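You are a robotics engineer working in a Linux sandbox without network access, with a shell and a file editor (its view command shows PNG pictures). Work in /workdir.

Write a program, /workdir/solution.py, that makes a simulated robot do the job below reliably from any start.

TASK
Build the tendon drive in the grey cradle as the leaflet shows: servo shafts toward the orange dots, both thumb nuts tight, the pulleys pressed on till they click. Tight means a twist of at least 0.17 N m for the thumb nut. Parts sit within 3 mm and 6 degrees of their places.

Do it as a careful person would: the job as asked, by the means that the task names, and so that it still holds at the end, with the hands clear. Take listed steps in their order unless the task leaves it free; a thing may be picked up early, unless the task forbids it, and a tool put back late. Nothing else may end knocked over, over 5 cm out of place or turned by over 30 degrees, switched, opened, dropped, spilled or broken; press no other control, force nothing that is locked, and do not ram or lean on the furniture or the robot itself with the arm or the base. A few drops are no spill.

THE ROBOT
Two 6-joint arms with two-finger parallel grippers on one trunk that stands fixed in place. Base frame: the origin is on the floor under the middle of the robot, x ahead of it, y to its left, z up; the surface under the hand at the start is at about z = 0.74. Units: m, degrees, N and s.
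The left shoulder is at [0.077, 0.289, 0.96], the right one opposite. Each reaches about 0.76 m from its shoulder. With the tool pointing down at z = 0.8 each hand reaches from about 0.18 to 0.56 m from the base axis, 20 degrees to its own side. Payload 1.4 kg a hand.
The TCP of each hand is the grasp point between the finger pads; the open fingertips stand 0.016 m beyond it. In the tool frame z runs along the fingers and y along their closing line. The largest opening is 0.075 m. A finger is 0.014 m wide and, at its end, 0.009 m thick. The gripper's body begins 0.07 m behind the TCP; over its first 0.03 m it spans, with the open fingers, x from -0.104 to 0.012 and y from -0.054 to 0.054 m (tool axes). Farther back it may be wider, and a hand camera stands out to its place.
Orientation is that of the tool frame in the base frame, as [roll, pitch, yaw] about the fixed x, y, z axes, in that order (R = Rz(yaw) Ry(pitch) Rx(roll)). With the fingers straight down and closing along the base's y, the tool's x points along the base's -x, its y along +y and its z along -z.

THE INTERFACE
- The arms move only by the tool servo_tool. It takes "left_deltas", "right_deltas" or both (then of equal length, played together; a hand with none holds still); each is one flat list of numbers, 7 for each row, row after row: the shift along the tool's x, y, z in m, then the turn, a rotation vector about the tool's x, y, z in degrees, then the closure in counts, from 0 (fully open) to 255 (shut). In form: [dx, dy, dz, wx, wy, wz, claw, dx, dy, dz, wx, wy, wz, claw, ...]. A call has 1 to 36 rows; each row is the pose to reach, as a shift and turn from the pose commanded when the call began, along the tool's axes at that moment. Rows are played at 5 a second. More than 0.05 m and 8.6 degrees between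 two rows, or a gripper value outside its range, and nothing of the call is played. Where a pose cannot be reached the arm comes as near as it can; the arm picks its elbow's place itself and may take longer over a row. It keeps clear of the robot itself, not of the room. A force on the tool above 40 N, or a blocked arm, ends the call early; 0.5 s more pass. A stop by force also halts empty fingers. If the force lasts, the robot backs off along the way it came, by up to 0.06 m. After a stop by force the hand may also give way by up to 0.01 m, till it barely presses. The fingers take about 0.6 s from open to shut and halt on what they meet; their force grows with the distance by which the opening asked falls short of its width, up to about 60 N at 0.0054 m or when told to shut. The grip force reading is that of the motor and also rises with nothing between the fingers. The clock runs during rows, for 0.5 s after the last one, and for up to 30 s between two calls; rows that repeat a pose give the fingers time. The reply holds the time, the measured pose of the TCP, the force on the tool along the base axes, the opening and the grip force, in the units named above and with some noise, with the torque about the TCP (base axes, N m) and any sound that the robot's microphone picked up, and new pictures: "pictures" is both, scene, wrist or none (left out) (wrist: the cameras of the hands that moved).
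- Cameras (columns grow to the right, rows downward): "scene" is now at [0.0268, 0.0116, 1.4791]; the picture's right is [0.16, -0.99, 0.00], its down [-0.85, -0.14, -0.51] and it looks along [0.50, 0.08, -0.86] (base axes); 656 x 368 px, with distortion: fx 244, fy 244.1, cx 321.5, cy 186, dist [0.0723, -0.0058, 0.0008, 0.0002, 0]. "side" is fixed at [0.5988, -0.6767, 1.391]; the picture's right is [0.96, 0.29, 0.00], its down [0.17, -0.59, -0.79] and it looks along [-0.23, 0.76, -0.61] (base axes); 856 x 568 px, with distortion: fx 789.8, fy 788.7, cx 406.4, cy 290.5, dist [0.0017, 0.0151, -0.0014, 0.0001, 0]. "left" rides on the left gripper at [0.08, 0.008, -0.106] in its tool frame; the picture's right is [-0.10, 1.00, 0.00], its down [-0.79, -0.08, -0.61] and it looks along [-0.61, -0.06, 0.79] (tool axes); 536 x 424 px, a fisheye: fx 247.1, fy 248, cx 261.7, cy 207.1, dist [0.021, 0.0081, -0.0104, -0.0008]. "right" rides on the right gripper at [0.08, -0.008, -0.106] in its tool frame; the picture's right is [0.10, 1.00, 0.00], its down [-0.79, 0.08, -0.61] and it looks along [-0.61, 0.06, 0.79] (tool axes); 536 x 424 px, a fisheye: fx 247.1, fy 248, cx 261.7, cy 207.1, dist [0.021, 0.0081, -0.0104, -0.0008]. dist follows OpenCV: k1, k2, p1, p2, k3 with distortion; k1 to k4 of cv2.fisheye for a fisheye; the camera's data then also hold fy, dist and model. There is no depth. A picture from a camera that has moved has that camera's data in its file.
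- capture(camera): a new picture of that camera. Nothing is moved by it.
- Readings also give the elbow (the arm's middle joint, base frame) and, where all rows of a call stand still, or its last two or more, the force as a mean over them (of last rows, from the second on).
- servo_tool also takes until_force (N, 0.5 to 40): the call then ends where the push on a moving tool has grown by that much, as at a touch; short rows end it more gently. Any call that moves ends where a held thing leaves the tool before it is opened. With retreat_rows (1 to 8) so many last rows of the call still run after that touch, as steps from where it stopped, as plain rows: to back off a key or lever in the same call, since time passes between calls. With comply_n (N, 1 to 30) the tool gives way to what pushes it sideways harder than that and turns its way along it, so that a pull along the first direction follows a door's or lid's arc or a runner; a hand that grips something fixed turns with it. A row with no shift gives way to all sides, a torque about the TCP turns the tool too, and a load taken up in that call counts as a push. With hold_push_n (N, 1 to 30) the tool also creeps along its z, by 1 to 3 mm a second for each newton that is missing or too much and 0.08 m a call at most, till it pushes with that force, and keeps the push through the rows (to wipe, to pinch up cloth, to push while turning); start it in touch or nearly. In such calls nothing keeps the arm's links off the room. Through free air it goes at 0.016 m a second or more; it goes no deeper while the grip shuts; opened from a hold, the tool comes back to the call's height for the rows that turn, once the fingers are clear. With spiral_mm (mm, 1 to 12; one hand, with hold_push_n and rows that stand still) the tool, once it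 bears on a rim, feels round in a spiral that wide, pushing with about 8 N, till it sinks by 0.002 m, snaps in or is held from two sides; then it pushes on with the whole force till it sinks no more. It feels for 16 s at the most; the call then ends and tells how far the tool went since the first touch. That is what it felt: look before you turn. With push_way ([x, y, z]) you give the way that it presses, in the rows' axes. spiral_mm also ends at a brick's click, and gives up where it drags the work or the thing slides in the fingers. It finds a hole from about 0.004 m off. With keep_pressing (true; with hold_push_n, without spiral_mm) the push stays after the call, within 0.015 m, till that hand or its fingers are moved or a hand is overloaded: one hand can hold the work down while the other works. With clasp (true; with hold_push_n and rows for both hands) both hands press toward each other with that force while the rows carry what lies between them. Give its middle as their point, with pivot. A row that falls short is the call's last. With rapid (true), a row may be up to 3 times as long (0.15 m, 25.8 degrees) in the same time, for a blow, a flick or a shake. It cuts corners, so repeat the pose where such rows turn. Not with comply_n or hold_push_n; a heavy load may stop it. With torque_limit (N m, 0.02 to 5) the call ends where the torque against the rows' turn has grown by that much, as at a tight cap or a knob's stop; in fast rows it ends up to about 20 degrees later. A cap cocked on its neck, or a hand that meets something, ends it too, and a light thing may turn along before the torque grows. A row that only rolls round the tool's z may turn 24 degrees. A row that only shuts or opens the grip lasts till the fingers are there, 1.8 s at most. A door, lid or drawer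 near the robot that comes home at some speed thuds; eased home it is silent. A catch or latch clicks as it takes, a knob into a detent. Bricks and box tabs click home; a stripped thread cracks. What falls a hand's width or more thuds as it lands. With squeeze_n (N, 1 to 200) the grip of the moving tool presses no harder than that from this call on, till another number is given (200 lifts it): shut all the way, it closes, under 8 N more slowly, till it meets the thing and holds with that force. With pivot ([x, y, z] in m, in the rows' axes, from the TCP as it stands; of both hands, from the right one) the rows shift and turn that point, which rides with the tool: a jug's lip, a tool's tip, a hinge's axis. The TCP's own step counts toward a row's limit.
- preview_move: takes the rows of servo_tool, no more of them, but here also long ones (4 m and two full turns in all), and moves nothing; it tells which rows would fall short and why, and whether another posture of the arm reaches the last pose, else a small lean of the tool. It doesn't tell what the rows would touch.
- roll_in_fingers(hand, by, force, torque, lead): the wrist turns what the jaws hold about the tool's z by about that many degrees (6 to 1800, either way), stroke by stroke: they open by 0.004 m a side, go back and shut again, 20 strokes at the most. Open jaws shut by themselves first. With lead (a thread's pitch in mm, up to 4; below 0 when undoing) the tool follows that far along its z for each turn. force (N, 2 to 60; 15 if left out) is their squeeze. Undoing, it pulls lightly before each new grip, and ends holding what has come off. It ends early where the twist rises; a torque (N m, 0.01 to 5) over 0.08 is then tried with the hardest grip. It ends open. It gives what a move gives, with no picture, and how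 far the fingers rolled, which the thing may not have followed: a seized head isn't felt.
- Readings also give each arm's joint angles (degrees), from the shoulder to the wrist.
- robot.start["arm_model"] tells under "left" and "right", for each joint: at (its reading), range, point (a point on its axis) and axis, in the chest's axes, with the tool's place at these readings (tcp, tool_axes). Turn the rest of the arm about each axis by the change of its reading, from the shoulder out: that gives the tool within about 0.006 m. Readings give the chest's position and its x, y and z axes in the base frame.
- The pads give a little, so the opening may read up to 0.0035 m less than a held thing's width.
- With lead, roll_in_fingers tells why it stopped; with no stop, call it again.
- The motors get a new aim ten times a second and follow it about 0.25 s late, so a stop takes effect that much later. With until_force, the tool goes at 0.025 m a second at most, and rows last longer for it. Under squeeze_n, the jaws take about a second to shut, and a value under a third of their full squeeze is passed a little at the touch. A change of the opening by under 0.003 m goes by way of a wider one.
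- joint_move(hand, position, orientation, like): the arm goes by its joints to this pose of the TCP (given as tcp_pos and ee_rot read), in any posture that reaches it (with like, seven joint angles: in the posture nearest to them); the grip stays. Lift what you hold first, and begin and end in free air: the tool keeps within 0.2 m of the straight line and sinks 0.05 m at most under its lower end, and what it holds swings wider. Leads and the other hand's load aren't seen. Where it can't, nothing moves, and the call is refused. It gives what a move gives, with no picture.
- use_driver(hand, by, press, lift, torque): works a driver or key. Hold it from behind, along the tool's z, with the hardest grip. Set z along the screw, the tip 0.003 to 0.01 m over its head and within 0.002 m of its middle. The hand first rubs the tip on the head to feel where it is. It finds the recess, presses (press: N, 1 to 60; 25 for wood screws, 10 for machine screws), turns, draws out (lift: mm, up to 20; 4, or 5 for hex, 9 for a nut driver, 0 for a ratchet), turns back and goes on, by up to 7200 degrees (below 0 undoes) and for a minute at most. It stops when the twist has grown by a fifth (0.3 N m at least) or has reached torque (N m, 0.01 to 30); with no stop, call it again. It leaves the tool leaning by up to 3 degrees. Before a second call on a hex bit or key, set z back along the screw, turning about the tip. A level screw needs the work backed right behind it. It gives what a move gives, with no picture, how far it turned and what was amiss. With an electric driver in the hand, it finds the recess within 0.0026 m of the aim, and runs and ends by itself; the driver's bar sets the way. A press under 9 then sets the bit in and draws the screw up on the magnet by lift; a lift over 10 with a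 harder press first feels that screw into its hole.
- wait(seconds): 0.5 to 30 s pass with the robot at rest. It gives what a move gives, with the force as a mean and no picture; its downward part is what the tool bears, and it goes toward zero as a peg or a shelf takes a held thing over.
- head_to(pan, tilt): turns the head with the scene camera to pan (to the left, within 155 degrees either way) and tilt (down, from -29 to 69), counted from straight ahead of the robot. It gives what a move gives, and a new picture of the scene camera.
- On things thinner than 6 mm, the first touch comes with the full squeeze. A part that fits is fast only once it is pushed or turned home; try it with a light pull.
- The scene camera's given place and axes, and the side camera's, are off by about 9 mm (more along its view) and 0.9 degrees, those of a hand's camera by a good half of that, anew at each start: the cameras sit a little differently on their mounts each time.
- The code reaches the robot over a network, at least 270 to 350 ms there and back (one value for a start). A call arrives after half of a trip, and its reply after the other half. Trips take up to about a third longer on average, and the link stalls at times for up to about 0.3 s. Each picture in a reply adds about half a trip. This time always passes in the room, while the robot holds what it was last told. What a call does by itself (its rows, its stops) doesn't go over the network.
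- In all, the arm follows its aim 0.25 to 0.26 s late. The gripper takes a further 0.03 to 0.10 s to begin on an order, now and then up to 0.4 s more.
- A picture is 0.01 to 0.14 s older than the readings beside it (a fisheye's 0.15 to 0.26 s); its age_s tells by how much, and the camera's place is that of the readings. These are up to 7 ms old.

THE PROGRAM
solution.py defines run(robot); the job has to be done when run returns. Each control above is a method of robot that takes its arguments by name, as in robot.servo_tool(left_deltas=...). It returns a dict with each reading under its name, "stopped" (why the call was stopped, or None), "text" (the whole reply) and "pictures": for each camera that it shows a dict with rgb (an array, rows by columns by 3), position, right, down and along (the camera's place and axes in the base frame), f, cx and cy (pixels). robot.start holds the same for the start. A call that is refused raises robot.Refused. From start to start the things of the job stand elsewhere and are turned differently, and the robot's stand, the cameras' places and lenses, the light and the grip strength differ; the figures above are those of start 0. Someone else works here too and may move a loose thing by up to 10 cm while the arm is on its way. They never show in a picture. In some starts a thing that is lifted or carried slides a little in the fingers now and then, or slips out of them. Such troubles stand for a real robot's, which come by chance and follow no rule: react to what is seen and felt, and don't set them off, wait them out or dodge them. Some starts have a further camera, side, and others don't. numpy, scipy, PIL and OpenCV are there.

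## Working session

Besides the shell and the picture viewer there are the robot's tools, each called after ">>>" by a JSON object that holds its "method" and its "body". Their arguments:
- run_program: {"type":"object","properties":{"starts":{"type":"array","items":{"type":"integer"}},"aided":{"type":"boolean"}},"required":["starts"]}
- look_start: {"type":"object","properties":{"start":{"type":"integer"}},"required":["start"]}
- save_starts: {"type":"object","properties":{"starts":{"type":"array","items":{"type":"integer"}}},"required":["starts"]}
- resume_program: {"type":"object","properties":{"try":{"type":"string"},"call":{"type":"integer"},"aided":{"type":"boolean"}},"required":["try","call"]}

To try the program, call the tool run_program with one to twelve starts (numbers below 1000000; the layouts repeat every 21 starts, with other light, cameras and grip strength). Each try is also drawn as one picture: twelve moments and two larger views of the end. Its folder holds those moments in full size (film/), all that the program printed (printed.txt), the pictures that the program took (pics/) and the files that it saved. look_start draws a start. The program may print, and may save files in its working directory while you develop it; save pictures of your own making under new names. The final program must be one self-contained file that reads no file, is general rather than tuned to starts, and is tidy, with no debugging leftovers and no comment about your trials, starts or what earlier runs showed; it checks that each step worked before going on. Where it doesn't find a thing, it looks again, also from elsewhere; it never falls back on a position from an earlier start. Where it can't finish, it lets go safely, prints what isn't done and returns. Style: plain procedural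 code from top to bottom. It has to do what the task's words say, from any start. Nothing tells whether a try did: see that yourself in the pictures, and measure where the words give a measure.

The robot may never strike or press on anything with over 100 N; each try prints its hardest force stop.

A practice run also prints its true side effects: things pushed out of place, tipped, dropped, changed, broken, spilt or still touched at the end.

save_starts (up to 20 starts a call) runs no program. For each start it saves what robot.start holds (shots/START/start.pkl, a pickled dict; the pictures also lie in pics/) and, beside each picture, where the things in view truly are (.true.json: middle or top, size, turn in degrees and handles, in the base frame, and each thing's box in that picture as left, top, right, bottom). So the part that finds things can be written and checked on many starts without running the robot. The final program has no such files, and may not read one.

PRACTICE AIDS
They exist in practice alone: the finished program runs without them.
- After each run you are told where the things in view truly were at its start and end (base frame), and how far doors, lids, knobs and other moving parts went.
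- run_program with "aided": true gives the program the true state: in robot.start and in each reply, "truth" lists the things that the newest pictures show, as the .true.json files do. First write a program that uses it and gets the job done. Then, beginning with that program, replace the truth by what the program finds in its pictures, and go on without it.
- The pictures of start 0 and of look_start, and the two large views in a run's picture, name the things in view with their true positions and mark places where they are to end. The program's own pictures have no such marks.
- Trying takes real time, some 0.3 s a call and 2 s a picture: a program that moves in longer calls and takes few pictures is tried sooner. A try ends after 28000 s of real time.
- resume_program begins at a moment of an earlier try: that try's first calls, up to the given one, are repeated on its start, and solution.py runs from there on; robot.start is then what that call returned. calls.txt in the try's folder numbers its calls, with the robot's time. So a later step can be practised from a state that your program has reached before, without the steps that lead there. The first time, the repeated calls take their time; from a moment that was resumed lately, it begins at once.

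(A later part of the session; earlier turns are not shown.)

```bash
cd /workdir; ls dev/src; wc -l dev/src/*; cat dev/src/4_planning*
```

```text
1_geometry.py
2_shapes.py
3_vision.py
4_planning.py
5_arms.py
6_survey.py
7_handling.py
8_run.py
  116 dev/src/1_geometry.py
  141 dev/src/2_shapes.py
  293 dev/src/3_vision.py
  184 dev/src/4_planning.py
  195 dev/src/5_arms.py
  153 dev/src/6_survey.py
  309 dev/src/7_handling.py
   81 dev/src/8_run.py
 1472 total


# ---------------------------------------------------------------- choosing grasps

def gripper_points():
    """Points on the gripper, its camera and the wrist in mm: x, y, z, and how far each moves with the opening."""
    points = []
    for z in range(16, -45, -4):
        front, thick = np.interp(-z, (-16, -1, 19, 36, 45), (-6, -16, -32, -49, -62)), np.interp(-z, (-16, 12, 35, 50), (8, 9, 16, 22))
        points += itertools.product(np.linspace(front, 7.5, int(-front / 7) + 3), (0, thick), [z])
    points += itertools.product(np.linspace(-100, 8, 8), (0, 12, 25), [-45])
    fingers = [(x, y * side, z, side / 2) for x, y, z in points for side in (-1, 1)]
    body = itertools.product(np.linspace(-104, 12, 6), np.linspace(-54, 54, 6), [-70], [0])
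    camera = [(x, y, z, 0) for x, z in ((70, -113), (80, -106), (86, -101), (97, -116), (107.5, -131.5)) for y in range(-21, 22, 7)]
    wrist = itertools.product((-80, -8), (-36, 36), [-195], [0])
    return np.array([*fingers, *body, *camera, *wrist], float)


GRIPPER = gripper_points()
HEADROOM = 0.006 * (GRIPPER[:, 2] < -44)  # kept over things by the points that are far from the fingertips
PADS = np.array([0, 0, 0.008])
MARGINS, CRAMPED = (2, 4, 7, 12, 20), (np.inf, 9, 5, 2.5, 1, 0)  # room beside the gripper in mm; the cost by how many of these it has
HOVER, LOOSE = 0.055, 0.007
STAND_FRONT, STAND_TOP = 0.185, 0.885  # the robot's own stand
STROKE_COST = 600  # for a nut, this over the length of its strokes
TIPPING = 80  # by how much a fallen part is turned toward upright in one move
SPINS = np.array([frame(turn=yawed(angle)) for angle in range(0, 360, 10)])


def gripper_at(poses, gap):
    """The gripper's points for a tool pose, or for a stack of them."""
    points = GRIPPER[:, :3] / 1e3 + np.outer(GRIPPER[:, 3], [0, gap, 0])
    return points @ np.swapaxes(poses[..., :3, :3], -1, -2) + poses[..., None, :3, 3]


def grasp_at(heading, tilt, place, lowest, roll=0.0):
    """The tool's pose on a thing, with the pads at a place and their lowest corner at a height."""
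    turn = tool_turn(heading, tilt, roll)
    return frame([*(place - (turn @ PADS)[:2]), lowest - 0.016 * turn[2, 2] + 0.007 * abs(turn[2, 0])], turn)


@functools.cache
def grasps_for(kind, fall):
    """For each way to hold a part: the tool's pose on it, the skew with which the tool comes to it, the width there,
    the opening to come with, the cost, and whether the part can be fitted so or only be put somewhere better."""
    if any(fall):
        lie, width = lying(kind, fall), 2 * BOUNDS[kind]["hi"][0 if fall[0] else 1]
        *place, height = carry(lie, [0, 0, 0.0287 if kind == "servo" else 0.008])
        rows = [(inv(lie) @ grasp_at(heading + fall[0], tilt, place, max(0.002, height - 0.011)), 0, width, width + 0.014, abs(tilt - 10) / 20, False)
                for heading in (0, 180) for tilt in np.arange(-32, 55, 3)]
    elif kind == "servo":
        rows = [(grasp_at(heading, tilt, (0, 0), 0.0215), 0, 0.0196, 0.034, tilt / 12, tilt <= 35) for heading in (0, 180) for tilt in range(0, 56, 5)]
        rows += [(grasp_at(heading, tilt, (0, 0), 0.0215), 0, 0.054, 0.068, 3 + tilt / 12, False) for heading in (90, 270) for tilt in range(0, 56, 5)]
        rows += [(grasp_at(90 - 90 * end, 55, (-0.012 * end, 0), 0.0215), skew, 0.0196, 0.04, 9 + abs(skew) / 3, False)
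                 for end in (-1, 1) for skew in (-14, 0, 14)]
    elif kind == "plate":
        levels = [(-0.004, 0), (0.0001, 0)] + [(-0.005 - abs(roll) / 12e3, roll) for roll in (-12, -8, -4, 4, 8, 12)]
        rows = [(grasp_at(90 * end, tilt, (0, along / 1e3), lowest, roll), 0, 0.0468, 0.06,
                 tilt ** 2 / 500 + abs(along) / 10 + abs(roll) / 2 + (lowest > 0), tilt <= 40 and abs(along) <= 40)
                for end in (-1, 1) for tilt in range(-20, 51, 10) for along in (*range(-40, 41, 10), -84 * end) for lowest, roll in levels]
    else:
        width, lowest = 2 * BOUNDS[kind]["hi"][0], 0.003 if kind == "nut" else 0.002
        rows = [(grasp_at(0, tilt, (0, 0), lowest), 0, width, width + 0.014, tilt / 8, tilt <= 30) for tilt in range(0, 51, 5)]
        rows += [(grasp_at(0, tilt, (0, 0), (tilt - 49) / 1e3), 0, width, width + 0.014, tilt - 44, False) for tilt in (52, 54, 56)]
    grasps = dict(zip(("pose", "skew", "width", "gap", "cost", "fits"), map(np.array, zip(*rows))))
    return dict(grasps, approach=np.array([spun(pose, carry(pose, PADS), skew) for pose, skew in zip(grasps["pose"], grasps["skew"])]))


def cells_of(points):
    return ((points[..., :2] - GRID[0, 0, :2] + STEP / 2) * 1e3)[..., ::-1]


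def reliefs_of(ground, things):
    """Maps of the height of all that stands on the table, a pixel to a mm, each widened by one of the margins."""
    heights = cv2.resize(ground, None, fx=STEP * 1e3, fy=STEP * 1e3, interpolation=cv2.INTER_NEAREST)
    solids = [carry(thing["pose"], outline([shape], np.ones(3), 0.002)[0]) for thing in things for shape in SHAPES[thing["kind"]]]
    for points in sorted(solids, key=lambda points: points[:, 2].max()):
        cv2.fillConvexPoly(heights, cv2.convexHull(np.rint(cells_of(points)).astype(np.int32)), points[:, 2].max() - TABLE + 0.002)
    reliefs = []
    for growth in np.diff((0, *MARGINS)):
        heights = cv2.dilate(heights, cv2.getStructuringElement(cv2.MORPH_ELLIPSE, (2 * growth + 1, 2 * growth + 1)))
        reliefs.append(heights)
    return reliefs


def strain_at(arm, poses):
    """The cost of poses to the joints: infinite beyond a limit, and high where the elbow is so straight that the arm wobbles."""
    joints = joints_for(arm["hand"], poses)
    room = np.minimum(joints - np.maximum(LOW, LOW + arm["offsets"]), HIGH + arm["offsets"] - joints).min(-1)
    return np.where(room > 0, 3 / (1 + np.abs(room) / 4) + np.interp(joints[..., 2], (24, 32, 38, 46), (13, 6, 2.5, 0)), np.inf)


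def costs_at(arm, poses, gaps, reliefs, hover=HOVER):
    """How ill the tool comes down to each of a stack of poses; infinite where it can't."""
    costs = (strain_at(arm, poses) + strain_at(arm, raised(poses, hover))) / 2
    for failed in arm["failed"]:
        costs += 4 * (np.abs((poses - failed) * [1, 1, 1, 15]).max((-1, -2)) < 0.3)
    gaps = np.broadcast_to(gaps, costs.shape)
    for gap in np.unique(gaps):
        some = np.isfinite(costs) & (gaps == gap)
        points = gripper_at(poses[some], gap)
        cells = cells_of(points)
        heights = np.where((points[..., 0] < STAND_FRONT) & (points[..., 2] < STAND_TOP), 0, points[..., 2] - TABLE)
        heights = np.maximum(heights - HEADROOM, np.minimum(heights, 0.001))
        costs[some] += np.take(CRAMPED, sum((heights > pixels_at(relief, cells)).all(-1) for relief in reliefs))
    return costs


def grasp_costs(arm, kind, pose, tools, gaps, reliefs, hover=HOVER):
    """The costs of the tool's poses on a part, by grasp and by spin; only round parts have more than one spin."""
    spins = SPINS if kind in ROUND else SPINS[:1]
    return costs_at(arm, pose @ spins @ tools[:, None], gaps[:, None], reliefs, hover)


def longest_stroke(costs):
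    """The spin at which the longest clockwise run of possible spins begins, and its length in degrees."""
    runs = [np.argmax(np.isinf(np.roll(costs[::-1], first + 1))) for first in range(len(costs))]
    return int(np.argmax(runs)), 10 * (max(runs) - 1)


def fitting_costs(arm, kind, pose, reliefs):
    """Like grasp_costs, for putting a part in its place in the cradle; a nut needs room for long strokes."""
    grasps = grasps_for(kind, UPRIGHT)
    costs = grasp_costs(arm, kind, pose, grasps["pose"], grasps["width"] + LOOSE, reliefs, 0.04) + np.where(grasps["fits"], 0, np.inf)[:, None]
    for row in costs if kind == "nut" else ():
        first, length = longest_stroke(np.where(row < 8, row, np.inf))
        row[:] = np.inf
        row[first] = STROKE_COST / length if length >= 40 else np.inf
    return costs


def best_move(arm, thing, picking, goal, placing):
    """The cheapest grasp to take a thing to a goal with, given the costs at both ends."""
    grasps = grasps_for(thing["kind"], thing["fall"])
    totals = picking.min(1) + placing.min(1) + grasps["cost"]
    best = totals.argmin()
    return {"arm": arm, "thing": thing, "cost": totals[best], "width": grasps["width"][best], "gap": grasps["gap"][best],
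            "grasp": grasps["pose"][best], "approach": SPINS[picking[best].argmin()] @ grasps["approach"][best],
            "goal": goal @ SPINS[placing[best].argmin()], "place": None, "ease": placing[best].min()}


def free_spots(job, kind, fall, reliefs):
    """Some poses for a part on the bare table, clear of all else, from those nearest to the cradle and the robot."""
    spots = GRID[::8, ::8].reshape(-1, 3)
    spots = spots[np.argsort(np.linalg.norm(spots - job["built"][0]["pose"][:3, 3] + [0.1, 0, 0], axis=1))][:400]
    poses = np.array([frame(spot) for spot in spots])[:, None] @ SPINS[::3] @ lying(kind, fall)
    points = points_of(thing_at(kind, np.eye(4)))[::3] @ np.swapaxes(poses[..., :3, :3], -1, -2) + poses[..., None, :3, 3]
    poses = poses[~pixels_at(reliefs[-1], cells_of(points)).any(-1)][:900]
    return poses[::11 if len(poses) > 500 else 5 if len(poses) > 200 else 1]


def plan_move(job, things):
    """The best next move for one of some like things: to its place, or toward upright if it has fallen over,
    or else to a spot from which that can be done."""
    arms, kind, fall = job["arms"], things[0]["kind"], things[0]["fall"]
    grasps, reliefs = grasps_for(kind, fall), reliefs_of(job["ground"], job["built"] + job["loose"])

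    def picking_at(pose, reliefs):
        return {arm["hand"]: grasp_costs(arm, kind, pose, grasps["approach"], grasps["gap"], reliefs) for arm in arms}

    def placing_at(arm, pose):
        play_room = REST_HEIGHT if kind == "plate" else 0.004 * any(fall)
        return grasp_costs(arm, kind, raised(pose, play_room), grasps["pose"], grasps["gap"], reliefs)

    def direct_move(thing, picking):
        return min((dict(best_move(arm, thing, picking[arm["hand"]], goal, placing), place=number)
                    for arm, number, goal, placing in ends), key=lambda move: move["cost"])

    if any(fall):
        tipped = np.multiply(fall, max(0, 1 - TIPPING / np.linalg.norm(fall)))
        ends = [(arm, None, goal, placing_at(arm, goal)) for goal in free_spots(job, kind, tipped, reliefs) for arm in arms]
    else:
        goals = {number: job["built"][0]["pose"] @ place for number, place in missing(job, kind).items()}
        ends = [(arm, number, goal, fitting_costs(arm, kind, goal, reliefs)) for number, goal in goals.items() for arm in arms]
    starts = [(thing, picking_at(thing["pose"], reliefs_of(job["ground"], job["built"] + without(job["loose"], thing)))) for thing in things]
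    best = min((direct_move(thing, picking) for thing, picking in starts), key=lambda move: move["cost"])
    for pose in free_spots(job, kind, fall, reliefs) if best["cost"] > 13 else ():
        onward = direct_move(thing_at(kind, pose, fall), picking_at(pose, reliefs))["cost"] + 6
        for arm in arms if onward < best["cost"] else ():
            placing = placing_at(arm, pose)
            for thing, picking in starts:
                move = best_move(arm, thing, picking[arm["hand"]], pose, placing)
                best = min(best, dict(move, cost=move["cost"] / 2 + onward), key=lambda move: move["cost"])
    return best
```

```bash
cd /workdir; cat dev/src/7_handling*
```

```text
# ---------------------------------------------------------------- taking and putting parts

CARRYING_GRIP = 32
IN_FINGERS = (0.7, 0.3, 2.0, 0.5, 1.5, 0.5)
AFTER_TOUCH = (2.0, 0.5, 0.2, 0.5, 1.5, 0.5)
SLID = (100, 0, 0, 0, 300, 0)  # how these spreads grow with a slide
SLIDE = {"servo": 0.017, "plate": 0.009, "nut": 0.009, "pulley": 0.009}  # how far a part can slide and still be held


def inspect(job, move):
    """Measures the part of a move and its neighbours with a hand's camera. Gives the part."""
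    thing, kind = move["thing"], move["thing"]["kind"]
    job["loose"] = without(job["loose"], thing)
    view = look_at(job, middle_of(thing), move["arm"], thing["pose"] @ move["approach"])
    found = identify(view, thing, job["built"] + job["loose"], kind in job["drops"]) if view else dict(thing, share=0.0)
    note("  inspect", round(found["share"], 2), mm(middle_of(found) - middle_of(thing)), round(apart(found["pose"], thing["pose"])[1]), found["fall"])  # dev
    view and show("inspect", view, [found], job["built"])  # dev
    if found["share"] < SURE:
        job["in vain"][kind].append(middle_of(thing))
        raise Setback(f"the {kind} is not where it was")
    for other in job["loose"]:
        if other["kind"] == "rest" and kind == "plate" and not other.get("bare"):
            other["pose"] = raised(found["pose"], -REST_HEIGHT)
        elif other["kind"] != "rest" and apart(other["pose"], found["pose"])[0] < 0.13:
            seen = locate(view, other, job["built"] + job["loose"] + [found], 0.012, 10, ON_TABLE_NEARBY)
            other.update(dict(seen, pose=raised(seen["pose"], (other["pose"] - seen["pose"])[2, 3])) if seen["share"] > 0.7 else {})
    job["loose"].append(dict(found, measured=True))
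    return job["loose"][-1]


def measure_load(job, arm, view):
    """Fits the held part in a picture. Till it has touched the work, it may have slid in the fingers."""
    tool, load = tool_of(arm), arm["load"]
    about = frame(carry(tool, PADS), yawed(yaw_of(tool[:, 1:]) - 90))
    slides = [0, *[ENTRY["pulley"]] * (load["kind"] == "pulley")] if load["touched"] else [0, -0.004, *np.arange(0.004, SLIDE[load["kind"]], 0.004)]
    fits = [fit([view], thing_at(load["kind"], raised(tool @ load["taken"], -slide)), job["built"] + job["loose"], about,
                np.add(AFTER_TOUCH if load["touched"] else IN_FINGERS, np.multiply(SLID, abs(slide))), (4, 3, 2, 2)) for slide in slides]
    seen = fits[np.argmax([each["share"] - 10 * abs(slide) for each, slide in zip(fits, slides)])]
    change = inv(about) @ seen["pose"] @ inv(tool @ load["taken"]) @ about  # dev
    note("    load", [round(each["share"], 2) for each in fits], mm(change[:3, 3]), np.round(np.degrees(rotvec(change)), 1), "gap", mm(gap_of(arm)), truth_miss(arm, seen))  # dev
    show("load", view, [seen], job["built"])  # dev
    if seen["share"] > 0.3:
        load["pose"] = inv(tool) @ seen["pose"]


def clearance_at(arm, pose):
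    """How high over the table the gripper is at a pose."""
    return gripper_at(pose, gap_of(arm))[:, 2].min() - TABLE


def touch_table(arm, pose):
    """Sets the open fingertips lightly on the table under a pose, and trims the arm's readings by that. Gives the change."""
    on_table = raised(pose, -clearance_at(arm, pose))
    steer(arm, on_table, 0.005)
    go(arm, bearing(arm, on_table, 3.5), 0.004)
    change = -clearance_at(arm, tool_of(arm))
    note("    table", mm(-change), arm["reply"][arm["hand"] + "_wrist_force"])  # dev
    if change < -0.006:
        raise Setback("the hand stopped short of the table")
    arm["trim"] = raised(arm["trim"], change)
    go(arm, raised(tool_of(arm), 0.005))
    return change


def take(arm, move, pose):
    """Grips the part that lies at a pose and lifts it."""
    target = pose @ move["approach"]
    settle(arm, target, 0.0012)
    grip(arm, CARRYING_GRIP)
    note("  gripped", mm(gap_of(arm)), mm(move["width"]), arm["reply"][arm["hand"] + "_grip_force"], mm((tool_of(arm) - target)[:3, 3]))  # dev
    if abs(gap_of(arm) - move["width"] + 0.001) > 0.004:
        raise Setback(f"the fingers missed the {move['thing']['kind']}")
    taken = frame((inv(tool_of(arm)) @ target)[:3, 3] * [1, 0, 1]) @ inv(move["grasp"])
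    arm["load"] = dict(thing_at(move["thing"]["kind"], taken), taken=taken, touched=False, opening=move["gap"], origin=move["origin"])
    rise(arm, HOVER)


def fetch(job, move):
    """Comes down on the part of a move, sighting it from above and from between the fingers, and takes it up."""
    arm, thing, approach = move["arm"], move["thing"], move["approach"]
    job["loose"] = without(job["loose"], thing)
    others, height_spread = job["built"] + job["loose"], 2.0
    make_way(job, arm)
    arm["opening"] = move["gap"]
    travel(arm, raised(thing["pose"] @ approach, HOVER))
    above = look(arm)
    thing = locate(above, thing, others, 0.008, 0)
    note("  sight", round(thing["share"], 2), mm((thing["pose"] - move["thing"]["pose"])[:3, 3]), truth_miss(arm, thing))  # dev
    show("above", above, [thing], others)  # dev
    if thing["share"] < 0.4:
        raise Setback(f"the {thing['kind']} is not where it was")
    arm["failed"].append(thing["pose"] @ approach)
    if np.isinf(strain_at(arm, thing["pose"] @ approach)):
        raise Setback(f"the {thing['kind']} is out of this grasp's reach")
    settle(arm, raised(thing["pose"] @ approach, 0.02), 0.002)
    if clearance_at(arm, thing["pose"] @ approach) < 0.005:
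        above["pose"], height_spread = raised(above["pose"], touch_table(arm, thing["pose"] @ approach)), 0.3
        thing = locate(above, thing, others, 0.008, 0)
    else:
        steer(arm, raised(thing["pose"] @ approach, 0.003), 0.008)
    close, about, spread = look(arm), frame(middle_of(thing)), (3, 3, height_spread, 0.01, 0.01, 3)
    alone = fit([close], thing, others, about, spread, (8, 5, 3, 2, 2))  # dev
    if len(edges_of(close, thing, others)[0]) > 20 and fit([close], thing, others, about, spread, (8, 5, 3, 2, 2))["share"] < 0.12:
        show("close", close, [alone], others)  # dev
        raise Setback(f"the {thing['kind']} is not where it was")
    before = thing  # dev
    thing = fit([above, close], thing, others, about, spread, (8, 5, 3, 2, 2))
    note("  sight", round(alone["share"], 2), round(thing["share"], 2), mm((alone["pose"] - before["pose"])[:3, 3]), mm((thing["pose"] - before["pose"])[:3, 3]), truth_miss(arm, thing))  # dev
    show("close", close, [thing], others)  # dev
    for rest in loose_of(job, "rest") if thing["kind"] == "plate" else ():
        rest["bare"] = True
    move["origin"] = thing["pose"] @ approach @ inv(move["grasp"])
    take(arm, move, thing["pose"])
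    arm["failed"].pop()


def draw_nearer(job, plate):
    """Hooks the fingers behind one rail of the rest, and draws it a little toward the arm with the plate on it."""
    rest = frame([*plate["pose"][:2, 3], TABLE], yawed((yaw_of(plate["pose"]) + 90) % 180 - 90))
    hooks = rest @ [grasp_at(heading, tilt, (0.046, y), 0.006) for y in (-0.062, 0.062) for heading in range(-20, 21, 10) for tilt in (45, 50)]
    reliefs, way = reliefs_of(job["ground"], job["built"] + [thing for thing in job["loose"] if thing["kind"] in SMALL]), -rest[:3, 0]
    costs = np.array([costs_at(arm, hooks, 0.003, reliefs) + costs_at(arm, frame(0.056 * way) @ hooks, 0.003, reliefs) for arm in job["arms"]])
    if np.isinf(costs.min()):
        raise Setback("the plate is out of the hands' reach")
    arm, hook = job["arms"][costs.min(1).argmin()], hooks[costs.min(0).argmin()]
    note("  hook", np.round(costs.min(1), 1), mm(hook[:3, 3]), np.round(joints_for(arm["hand"], hook)))  # dev
    make_way(job, arm)
    arm["opening"] = 0.003
    travel(arm, raised(hook, HOVER))
    seen = locate(look(arm), plate, job["built"] + job["loose"], 0.008, 0)
    note("  sight", round(seen["share"], 2), mm((seen["pose"] - plate["pose"])[:3, 3]), truth_miss(arm, seen))  # dev
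    if seen["share"] < 0.4:
        raise Setback("the plate is not where it was")
    steer(arm, seen["pose"] @ inv(plate["pose"]) @ hook, 0.01)
    job["drawn"] = True
    for _ in range(4):
        if apart(tool_of(arm), aim_of(arm))[0] < 0.012:
            go(arm, frame(0.014 * way) @ aim_of(arm), 0.004)
            note("    drawn", mm((tool_of(arm) - aim_of(arm))[:3, 3]), arm["reply"][arm["hand"] + "_wrist_force"])  # dev
            show("drawn", look(arm), [], [])  # dev
            note([(t["name"], t["centre"], t["yaw"], t["tilt"]) for t in arm["reply"].get("truth", []) if "plate" in t["name"]])  # dev
    go(arm, frame(-0.004 * way) @ tool_of(arm))
    rise(arm, HOVER)


def holding_at(arm, pose):
    """The tool's pose that has the held part at a pose."""
    return pose @ inv(arm["load"]["pose"])


def let_go(arm, opening):
    """Takes the strain off the arm, opens the fingers and lifts them clear."""
    if arm["load"]:
        go(arm, tool_of(arm))
    arm["load"] = None
    open_to(arm, opening)
    rise(arm, 0.04)


def set_down(job, arm, goal):
    """Lowers the held part over a pose till it or the fingers touch, and lets it go."""
    kind, opening = arm["load"]["kind"], arm["load"]["opening"]
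    travel(arm, raised(holding_at(arm, goal), HOVER))
    measure_load(job, arm, look(arm))
    low = raised(holding_at(arm, goal), max(0, -clearance_at(arm, holding_at(arm, goal))))
    steer(arm, raised(low, 0.008))
    steer(arm, low, 0.005)
    go(arm, bearing(arm, low, 3.5), 0.004)
    note("  set down", mm((load_of(arm)["pose"] - goal)[:3, 3]))  # dev
    let_go(arm, opening)
    if goal[2, 2] > 0.9:
        job["loose"].append(dict(thing_at(kind, frame(goal[:3, 3], yawed(yaw_of(goal)))), measured=True))
    else:
        job["drops"][kind] = goal[:3, 3]
    show("down", look(arm), job["loose"][-1:], [])  # dev


# ---------------------------------------------------------------- fitting parts in the cradle

ENTRY = {"servo": 0.018, "plate": 0.0165, "nut": 0.0117, "pulley": 0.006}  # how high over its place a part first meets the work
HOME = {"servo": 0.009, "plate": 0.0045, "nut": 0.009}  # under what height it is home; a pulley must click
PRESS = {"servo": 4, "plate": 5, "nut": 3, "pulley": 16}
PROBES = ((0, 0), (0, 0), (0, 0), (2, 0), (-2, 0), (0, 1.5), (0, -1.5), (4, 0), (-4, 0), (0, 0), (2, 0), (-2, 0))  # mm along and across the view
TIGHT = 0.33  # the twist to which the nuts are turned, over that of a free one, in N m


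def look_at_work(job, arm):
    """A picture of the cradle, by which the arm's readings are trimmed."""
    view, cradle = look(arm), job["built"][0]
    others = job["built"] + job["loose"] + ([load_of(arm)] if arm["load"] else [])
    about = frame([*tool_of(arm)[:2, 3], TABLE + 0.03])
    seen = fit([view], cradle, others, about, (2, 2, 2, 0.5, 0.5, 0.5), (8, 5, 3, 2, 2))
    change = inv(about) @ cradle["pose"] @ inv(seen["pose"]) @ about  # dev
    note("    work", round(seen["share"], 2), mm(change[:3, 3]), np.round(np.degrees(rotvec(change)), 1))  # dev
    if seen["share"] > 0.4:
        arm["trim"] = cradle["pose"] @ inv(seen["pose"]) @ arm["trim"]
    return dict(view, pose=tool_of(arm) @ arm["mount"])


def miss_of(arm, goal):
    """How far the held part lies from a goal."""
    return (load_of(arm)["pose"] - goal)[:3, 3]


def report(arm, goal, tag):  # dev
    note("   ", tag, mm((load_of(arm)["pose"] - goal)[:3, 3]), np.round(np.degrees(rotvec(inv(goal) @ load_of(arm)["pose"])), 1), "F", arm["reply"][arm["hand"] + "_wrist_force"], "click" * arm["clicked"])  # dev


def insert(job, arm, goal):
    """Lowers the held part into its place and presses it home. Where it lands on the work instead, that
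    tells how low it sits in the fingers, and the camera tells how to aim better."""
    kind, load, lead = arm["load"]["kind"], arm["load"], np.zeros(3)
    entry, arm["trim"] = ENTRY[kind], np.eye(4)
    travel(arm, raised(holding_at(arm, goal), entry + 0.025))
    measure_load(job, arm, look_at_work(job, arm))
    steer(arm, holding_at(arm, raised(goal, entry + 0.008)))
    measure_load(job, arm, look_at_work(job, arm))
    for probe in PROBES:
        aim = frame(lead + yawed(yaw_of(tool_of(arm)[:, 1:]) - 90) @ [*probe, 0] / 1e3) @ goal
        settle(arm, holding_at(arm, raised(aim, entry + 0.004)))
        report(arm, goal, "lined")  # dev
        arm["clicked"] = False
        steer(arm, holding_at(arm, raised(aim, entry - 0.003)), 0.003)
        go(arm, bearing(arm, holding_at(arm, raised(aim, entry)), 3), 0.004)
        report(arm, goal, "landed")  # dev
        if miss_of(arm, goal)[2] < entry - 0.003 or kind == "pulley":
            go(arm, bearing(arm, holding_at(arm, raised(aim, 0)), PRESS[kind]), 0.005)
            report(arm, goal, "pressed")  # dev
            if arm["clicked"] if kind == "pulley" else miss_of(arm, goal)[2] < HOME[kind] and np.linalg.norm(miss_of(arm, aim)[:2]) < 0.005:
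                return
            go(arm, bearing(arm, holding_at(arm, raised(aim, entry)), 2), 0.008)
        load["taken"] = load["pose"] = inv(tool_of(arm)) @ raised(load_of(arm)["pose"], entry - miss_of(arm, goal)[2])
        load["touched"] = True
        measure_load(job, arm, look_at_work(job, arm))
        report(arm, goal, "stuck")  # dev
        if kind == "pulley" and miss_of(arm, goal)[2] < entry / 2 and np.linalg.norm(miss_of(arm, goal)[:2]) < 0.004:
            return
        lead = np.clip(-0.5 * miss_of(arm, aim), -0.0012, 0.0012) * [1, 1, 0]
        go(arm, raised(tool_of(arm), 0.009), 0.008)
    raise Setback(f"the {kind} does not go in")


def turn_gently(arm, begin, axis, degrees, limit):
    """Turns the held nut clockwise in small steps till the twist stays over a limit. Gives the readings."""
    twists = []
    for angle in range(5, degrees + 1, 5):
        play(arm, [spun(begin, axis, -angle)] * 3)
        twists.append(arm["reply"][arm["hand"] + "_torque"][2])
        if len(twists) > 1 and np.mean(twists[-2:]) > limit:
            break
    note("    twists", twists, true_yaw(arm, axis) if limit < 9 else "")  # dev
    return twists


def screw_down(arm, move):
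    """Runs the nut down its stud stroke by stroke with a light grip, and tightens it with a hard one."""
    axis, stroke = move["goal"][:3, 3], min(round(STROKE_COST / move["ease"]), 210)
    begin = raised(move["goal"] @ move["grasp"], 0.003)
    angles = np.linspace(0, -stroke, int(stroke / 22) + 2)
    free = np.median(turn_gently(arm, bearing(arm, holding_at(arm, raised(move["goal"], 0.0057)), 2), axis, 35, np.inf))
    turned, seated, twists, arm["load"] = 35, False, [], None
    for _ in range(4000 // stroke + 8):
        open_to(arm, move["width"] + 0.01)
        play(arm, [spun(begin, axis, angle) for angle in angles[angles > -turned][::-1]], rapid=True)
        steer(arm, begin)
        grip(arm, 200 if seated else 25)
        if abs(gap_of(arm) - move["width"] + 0.001) > 0.004:
            raise Setback("the nut is no longer on its stud")
        if seated:
            more = turn_gently(arm, aim_of(arm), axis, min(stroke, 80), free + TIGHT)
            twists, turned = twists + more, 5 * len(more)
            if np.mean(twists[-2:]) > free + TIGHT or len(twists) > 40 and np.mean(twists[-6:]) > free + 0.7 * TIGHT:
                return
            seated = np.mean(twists[-6:]) > free + 0.08
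        else:
            seated, twists = play(arm, [spun(begin, axis, angle) for angle in angles[1:]], rapid=True, torque_limit=0.15), []
            turned = (yaw_of(begin[:, 1:]) - yaw_of(tool_of(arm)[:, 1:]) + 20) % 360 - 19
            note("    stroke", stroke, round(turned), seated, arm["reply"][arm["hand"] + "_torque"][2], mm(gap_of(arm)), mm((tool_of(arm) - spun(begin, axis, -turned))[:3, 3]))  # dev
    raise Setback("the nut does not come tight")


def seen_in_cradle(job, arm, thing):
    """Where the hand's camera sees a part that should be in its place, and whether it is there."""
    view = look_at_work(job, arm)
    seen = fit([view], thing, job["built"] + job["loose"], thing["pose"], (3, 3, 3, 2, 2, 3), (6, 4, 3, 2))
    note("  check", round(seen["share"], 2), mm((seen["pose"] - thing["pose"])[:3, 3]), np.round(np.degrees(rotvec(inv(thing["pose"]) @ seen["pose"])), 1), truth_miss(arm, thing))  # dev
    show("check", view, [seen], job["built"])  # dev
    return seen["pose"][:3, 3], seen["share"] > 0.35 and apart(seen["pose"], thing["pose"])[0] < 0.003


def install(job, move):
    """Fits the held part and looks whether it sits; if not, it is taken up and fitted again."""
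    arm, kind, goal = move["arm"], move["thing"]["kind"], move["goal"]
    placed = dict(thing_at(kind, goal), place=move["place"])
    for attempt in range(3):
        insert(job, arm, goal)
        if kind == "nut":
            screw_down(arm, move)
        let_go(arm, move["width"] + LOOSE)
        position, sits = seen_in_cradle(job, arm, placed)
        if sits and (arm["clicked"] or kind != "pulley"):
            job["built"].append(placed)
            return
        if kind == "nut" or attempt == 2:
            raise Setback(f"the {kind} does not sit in its place")
        go(arm, raised(frame(position, goal[:3, :3]) @ move["grasp"], 0.01), 0.015)
        take(arm, dict(move, approach=move["grasp"]), frame(position, goal[:3, :3]))
```

```bash
cd /workdir; cat dev/src/8_run*; cat dev/src/5_arms*
```

```text
# ---------------------------------------------------------------- the job

def move_next(job, kind):
    """Takes one part of a kind to its place, or a step toward it."""
    things = seek(job, kind)
    move = plan_move(job, [thing for thing in things if any(thing["fall"])][:1] or things)
    for _ in range(2):
        tell(move)  # dev
        arm = move["arm"]
        move = plan_move(job, [inspect(job, move)])
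        if move["arm"] is arm:
            break
    tell(move)  # dev
    if np.isinf(move["cost"]) and kind == "plate" and not job["drawn"]:
        draw_nearer(job, move["thing"])
        return
    if np.isinf(move["cost"]):
        raise Setback(f"the {kind} is out of the hands' reach")
    fetch(job, move)
    checkpoint(job, move, "held")  # dev
    if move["place"] is None:
        set_down(job, move["arm"], move["goal"])
    else:
        install(job, move)


def recover(job, arm):
    """Frees a hand after a setback. A part that it still holds goes back to where it came from."""
    load = arm["load"]
    if load and gap_of(arm) > 0.01:
        rise(arm, 0.03)
        set_down(job, arm, load["origin"])
    else:
        if load:
            job["drops"][load["kind"]], job["in vain"][load["kind"]] = np.array([*tool_of(arm)[:2, 3], TABLE]), []
        arm["load"] = None
        let_go(arm, max(0.035, gap_of(arm) + 0.01) if gap_of(arm) < 0.06 else 0.075)
        show("setback", look(arm), [], [])  # dev


def attempt(job, step, *arguments):
    """Does a step; after a setback, frees the hands. Tells whether the step worked."""
    try:
        step(job, *arguments)
        return True
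    except (Setback, job["robot"].Refused) as setback:
        print(setback)
        note("SETBACK", setback)  # dev
    for _, arm in itertools.product(range(3), job["arms"]):
        try:
            if not arm["parked"]:
                recover(job, arm)
                park(arm)
        except (Setback, job["robot"].Refused) as setback:
            print(setback)
            note("SETBACK", setback)  # dev
    return False


def run(robot):
    job = {"robot": robot, "arms": [new_arm(robot, hand) for hand in SIDE], "built": [], "loose": [],
           "ground": np.zeros(GRID.shape[:2], np.float32), "drops": {}, "drawn": False, "in vain": {kind: [] for kind in PLACES}}
    if attempt(job, calibrate) or attempt(job, calibrate):
        build(job)
    undone = [f"{len(missing(job, kind))} x {kind}" for kind in PLACES if missing(job, kind)]
    print("Not done: " + ", ".join(undone) if undone else "The tendon drive is built.")


def build(job):
    """Fits the parts in the leaflet's order; it stops at a kind of part that fails time after time."""
    for kind in PLACES:
        worked = []
        while missing(job, kind) and len(worked) < 30 and worked[-7:] != [False] * 7:
            checkpoint(job, None, kind)  # dev
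            worked.append(attempt(job, move_next, kind))
        if missing(job, kind):
            break
    attempt(job, make_way)
    checkpoint(job, None, "end")  # dev


# ---------------------------------------------------------------- moving an arm

FRICTION = np.array([0.12, 0.38, 0.25, 0.28, 0.13, 0.19])  # by how much each joint trails its command
STIFFNESS = np.radians([75, 75, 75, 11, 11, 11])  # N m for each degree
TRAVEL_HEIGHT = TABLE + 0.08


class Setback(Exception):
    """A step has not worked."""


def read_pose(reply, hand):
    return frame(reply[hand + "_tcp_pos"], Rotation.from_euler("xyz", reply[hand + "_ee_rot"], degrees=True).as_matrix())


def new_arm(robot, hand):
    read = read_pose(robot.start, hand)
    mount = inv(read) @ view_of(robot.start["pictures"][hand])["pose"]
    return {"robot": robot, "hand": hand, "reply": robot.start, "command": read, "opening": 0.075, "offsets": np.zeros(6),
            "trim": np.eye(4), "mount": mount, "load": None, "parked": False, "clicked": False, "failed": []}


def as_true(arm, read):
    return arm["trim"] @ pose_at(arm["hand"], joints_for(arm["hand"], read) + arm["offsets"])


def as_read(arm, true):
    return pose_at(arm["hand"], joints_for(arm["hand"], inv(arm["trim"]) @ true) - arm["offsets"])


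def tool_of(arm):
    return as_true(arm, read_pose(arm["reply"], arm["hand"]))


def aim_of(arm):
    return as_true(arm, arm["command"])


def gap_of(arm):
    return arm["reply"][arm["hand"] + "_finger_gap"]


def load_of(arm):
    """The held part where it is now."""
    return thing_at(arm["load"]["kind"], tool_of(arm) @ arm["load"]["pose"])


def play(arm, poses, **options):
    """Commands the true poses, one to a row. Tells whether a limit on the twist ended it; any other stop is a setback."""
    hand, arm["parked"], count = arm["hand"], False, 7 if options.get("rapid") else 20
    for first in range(0, len(poses), count):
        goals = [as_read(arm, pose) for pose in poses[first:first + count]]
        steps = [inv(arm["command"]) @ goal for goal in goals]
        rows = [float(value) for step in steps for value in (*step[:3, 3], *np.degrees(rotvec(step)), round(255 - 3400 * arm["opening"]))]
        reply = arm["robot"].servo_tool(**{hand + "_deltas": rows}, **options)
        arm.update(reply=reply, command=goals[-1], clicked=arm["clicked"] or "snap" in reply["text"])
        if reply["stopped"] or "out of reach" in reply["text"]:
            arm["command"] = read_pose(reply, hand)
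            distance, angle = apart(arm["command"], goals[-1])
            note("    SHORT", mm(distance), round(angle, 1), sound(arm)[1:])  # dev
            if "the torque grew" in reply["text"]:
                return True
            if reply["stopped"] and "blocked" not in reply["text"] or distance > 0.02 or angle > 5:
                raise Setback(f"the {hand} arm did not get there: {reply['stopped'] or 'out of reach'}")
        if arm["load"] and gap_of(arm) < 0.01:
            raise Setback(f"the {arm['load']['kind']} has slipped out of the fingers")
    return False


def path(poses, step=0.035):
    """Rows that lead through the poses from the first on, none longer than step."""
    rows = []
    for begin, end in zip(poses, poses[1:]):
        distance, angle = apart(begin, end)
        count = int(max(distance / step, angle / 7)) + 1
        rows += [between(begin, end, (k + 1) / count) for k in range(count)]
    return rows


def go(arm, goal, step=0.035):
    play(arm, path([aim_of(arm), goal], step) + [goal])


def rise(arm, height):
    """Lifts the tool straight up by a height, or as far as the joints allow."""
    poses = np.array([raised(tool_of(arm), step) for step in np.linspace(0, height, 9)])
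    go(arm, poses[np.cumprod(np.isfinite(strain_at(arm, poses[1:]))).sum()], 0.015)


def open_to(arm, opening):
    arm["opening"] = opening
    play(arm, [aim_of(arm)] * 2)


def grip(arm, force):
    arm["opening"] = 0.0
    play(arm, [tool_of(arm)] * 2, squeeze_n=force)


def steer(arm, goal, step=0.02):
    """Goes straight to a pose, commanding each joint as far beyond it as it will trail."""
    now, wanted, aim = (joints_for(arm["hand"], pose) for pose in (tool_of(arm), goal, aim_of(arm)))
    way = np.sign(wanted - now) * (np.abs(wanted - now) > 0.04)
    go(arm, pose_at(arm["hand"], wanted + np.where(way, way * np.clip(way * (aim - now), FRICTION, 5 * FRICTION), aim - now)), step)


def settle(arm, goal, tolerance=0.001):
    """Steers to a pose in free air till the readings agree with it."""
    for _ in range(4):
        steer(arm, goal)
        distance, angle = apart(tool_of(arm), goal)
        if distance < tolerance and angle < 0.6:
            break
    note("    settled", _ + 1, mm(tool_of(arm)[:3, 3] - goal[:3, 3]), round(angle, 2))  # dev


def bearing(arm, pose, force):
    """The command with which the soft arm, held up at a pose, presses straight down with a force."""
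    joints = joints_for(arm["hand"], pose)
    levers = np.array([(pose_at(arm["hand"], joints + step) - pose)[2] @ [*PADS, 1] for step in 0.01 * np.eye(6)]) / np.radians(0.01)
    return pose_at(arm["hand"], joints - force * levers / STIFFNESS)


def lowest_at(arm, pose):
    """The height of the lowest point of the gripper and of what it holds; over the robot's stand, points count as lower."""
    points = gripper_at(pose, 0.075)
    if arm["load"]:
        bounds = BOUNDS[arm["load"]["kind"]]
        points = np.vstack([points, carry(pose @ arm["load"]["pose"], list(itertools.product(*zip(bounds["lo"], bounds["hi"]))))])
    return (points[:, 2] - (points[:, 0] < STAND_FRONT) * (STAND_TOP - TRAVEL_HEIGHT)).min()


def travel(arm, goal):
    """Goes to a pose by the joints, with the shoulder raised as far as it takes to pass over all things."""
    begin, end = joints_for(arm["hand"], aim_of(arm)), joints_for(arm["hand"], goal)
    distance, angle = apart(aim_of(arm), goal)
    poses = []
    for joints in np.linspace(begin, end, int(max(distance / 0.03, np.abs(end - begin).max() / 6)) + 2) if distance > 0.02 or angle > 12 else ():
        while lowest_at(arm, pose_at(arm["hand"], joints)) < TRAVEL_HEIGHT:
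            joints = joints - [0, 0.3, 0, 0, 0, 0]
        poses.append(pose_at(arm["hand"], joints))
    play(arm, path([aim_of(arm), *poses, goal], 0.045) + [goal])


def park(arm):
    """Takes the arm out of the head camera's way."""
    if not arm["parked"]:
        pose = frame([0.27, 0.3 * SIDE[arm["hand"]], 1.14], tool_turn(0, 38))
        arm["trim"] = np.eye(4)
        travel(arm, as_true(arm, pose))
        turn = Rotation.from_matrix(pose[:3, :3]).as_euler("xyz", degrees=True)
        arm["reply"] = arm["robot"].joint_move(hand=arm["hand"], position=pose[:3, 3].tolist(), orientation=turn.tolist(),
                                               like=list(arm["reply"][arm["hand"] + "_joint angles"]))
        arm["command"], arm["parked"] = pose, True


def look(arm):
    """A picture from the hand's camera, placed where that truly is."""
    play(arm, [aim_of(arm)], pictures="wrist")
    view = dict(view_of(arm["reply"]["pictures"][arm["hand"]]), pose=tool_of(arm) @ arm["mount"], gap=gap_of(arm))
    hide_fingers(view, arm["mount"], view["gap"])
    return view


def make_way(job, arm=None):
    """Parks all arms but the given one."""
    for other in without(job["arms"], arm):
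        park(other)


def viewpoints(job, arm, point, distance):
    """Tool poses from which the camera sees a point, from the rightmost heading to the leftmost, each as steep as can be."""
    outward, poses = np.degrees(np.arctan2(*(point - shoulder_of(arm["hand"]))[1::-1])), []
    relief = reliefs_of(job["ground"], [])[-1]
    for heading in outward + np.arange(-60, 61, 10):
        choices = [frame(point - distance * turn[:, 2], turn) for turn in (tool_turn(heading, tilt) for tilt in range(5, 56, 5))]
        choices = np.array([raised(pose, max(0, TRAVEL_HEIGHT + 0.01 - lowest_at(arm, pose))) for pose in choices])
        points = gripper_at(choices, 0.075)
        free = (points[..., 2] - TABLE > pixels_at(relief, cells_of(points))).all(-1)
        poses += list(choices[free & (strain_at(arm, choices) < 2.5)][:1])
    return poses


def look_at(job, point, arm, like):
    """A picture of a point from nearby; if it can be, by the given arm and with the tool turned like a given pose."""
    for distance, arm in itertools.product((0.1, 0.17, 0.26), [arm] + without(job["arms"], arm)):
        poses = viewpoints(job, arm, point, distance)
        if poses:
            make_way(job, arm)
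            arm["opening"] = 0.06
            travel(arm, min(poses, key=lambda pose: apart(pose, like)[1]))
            return look(arm)
    return None
```

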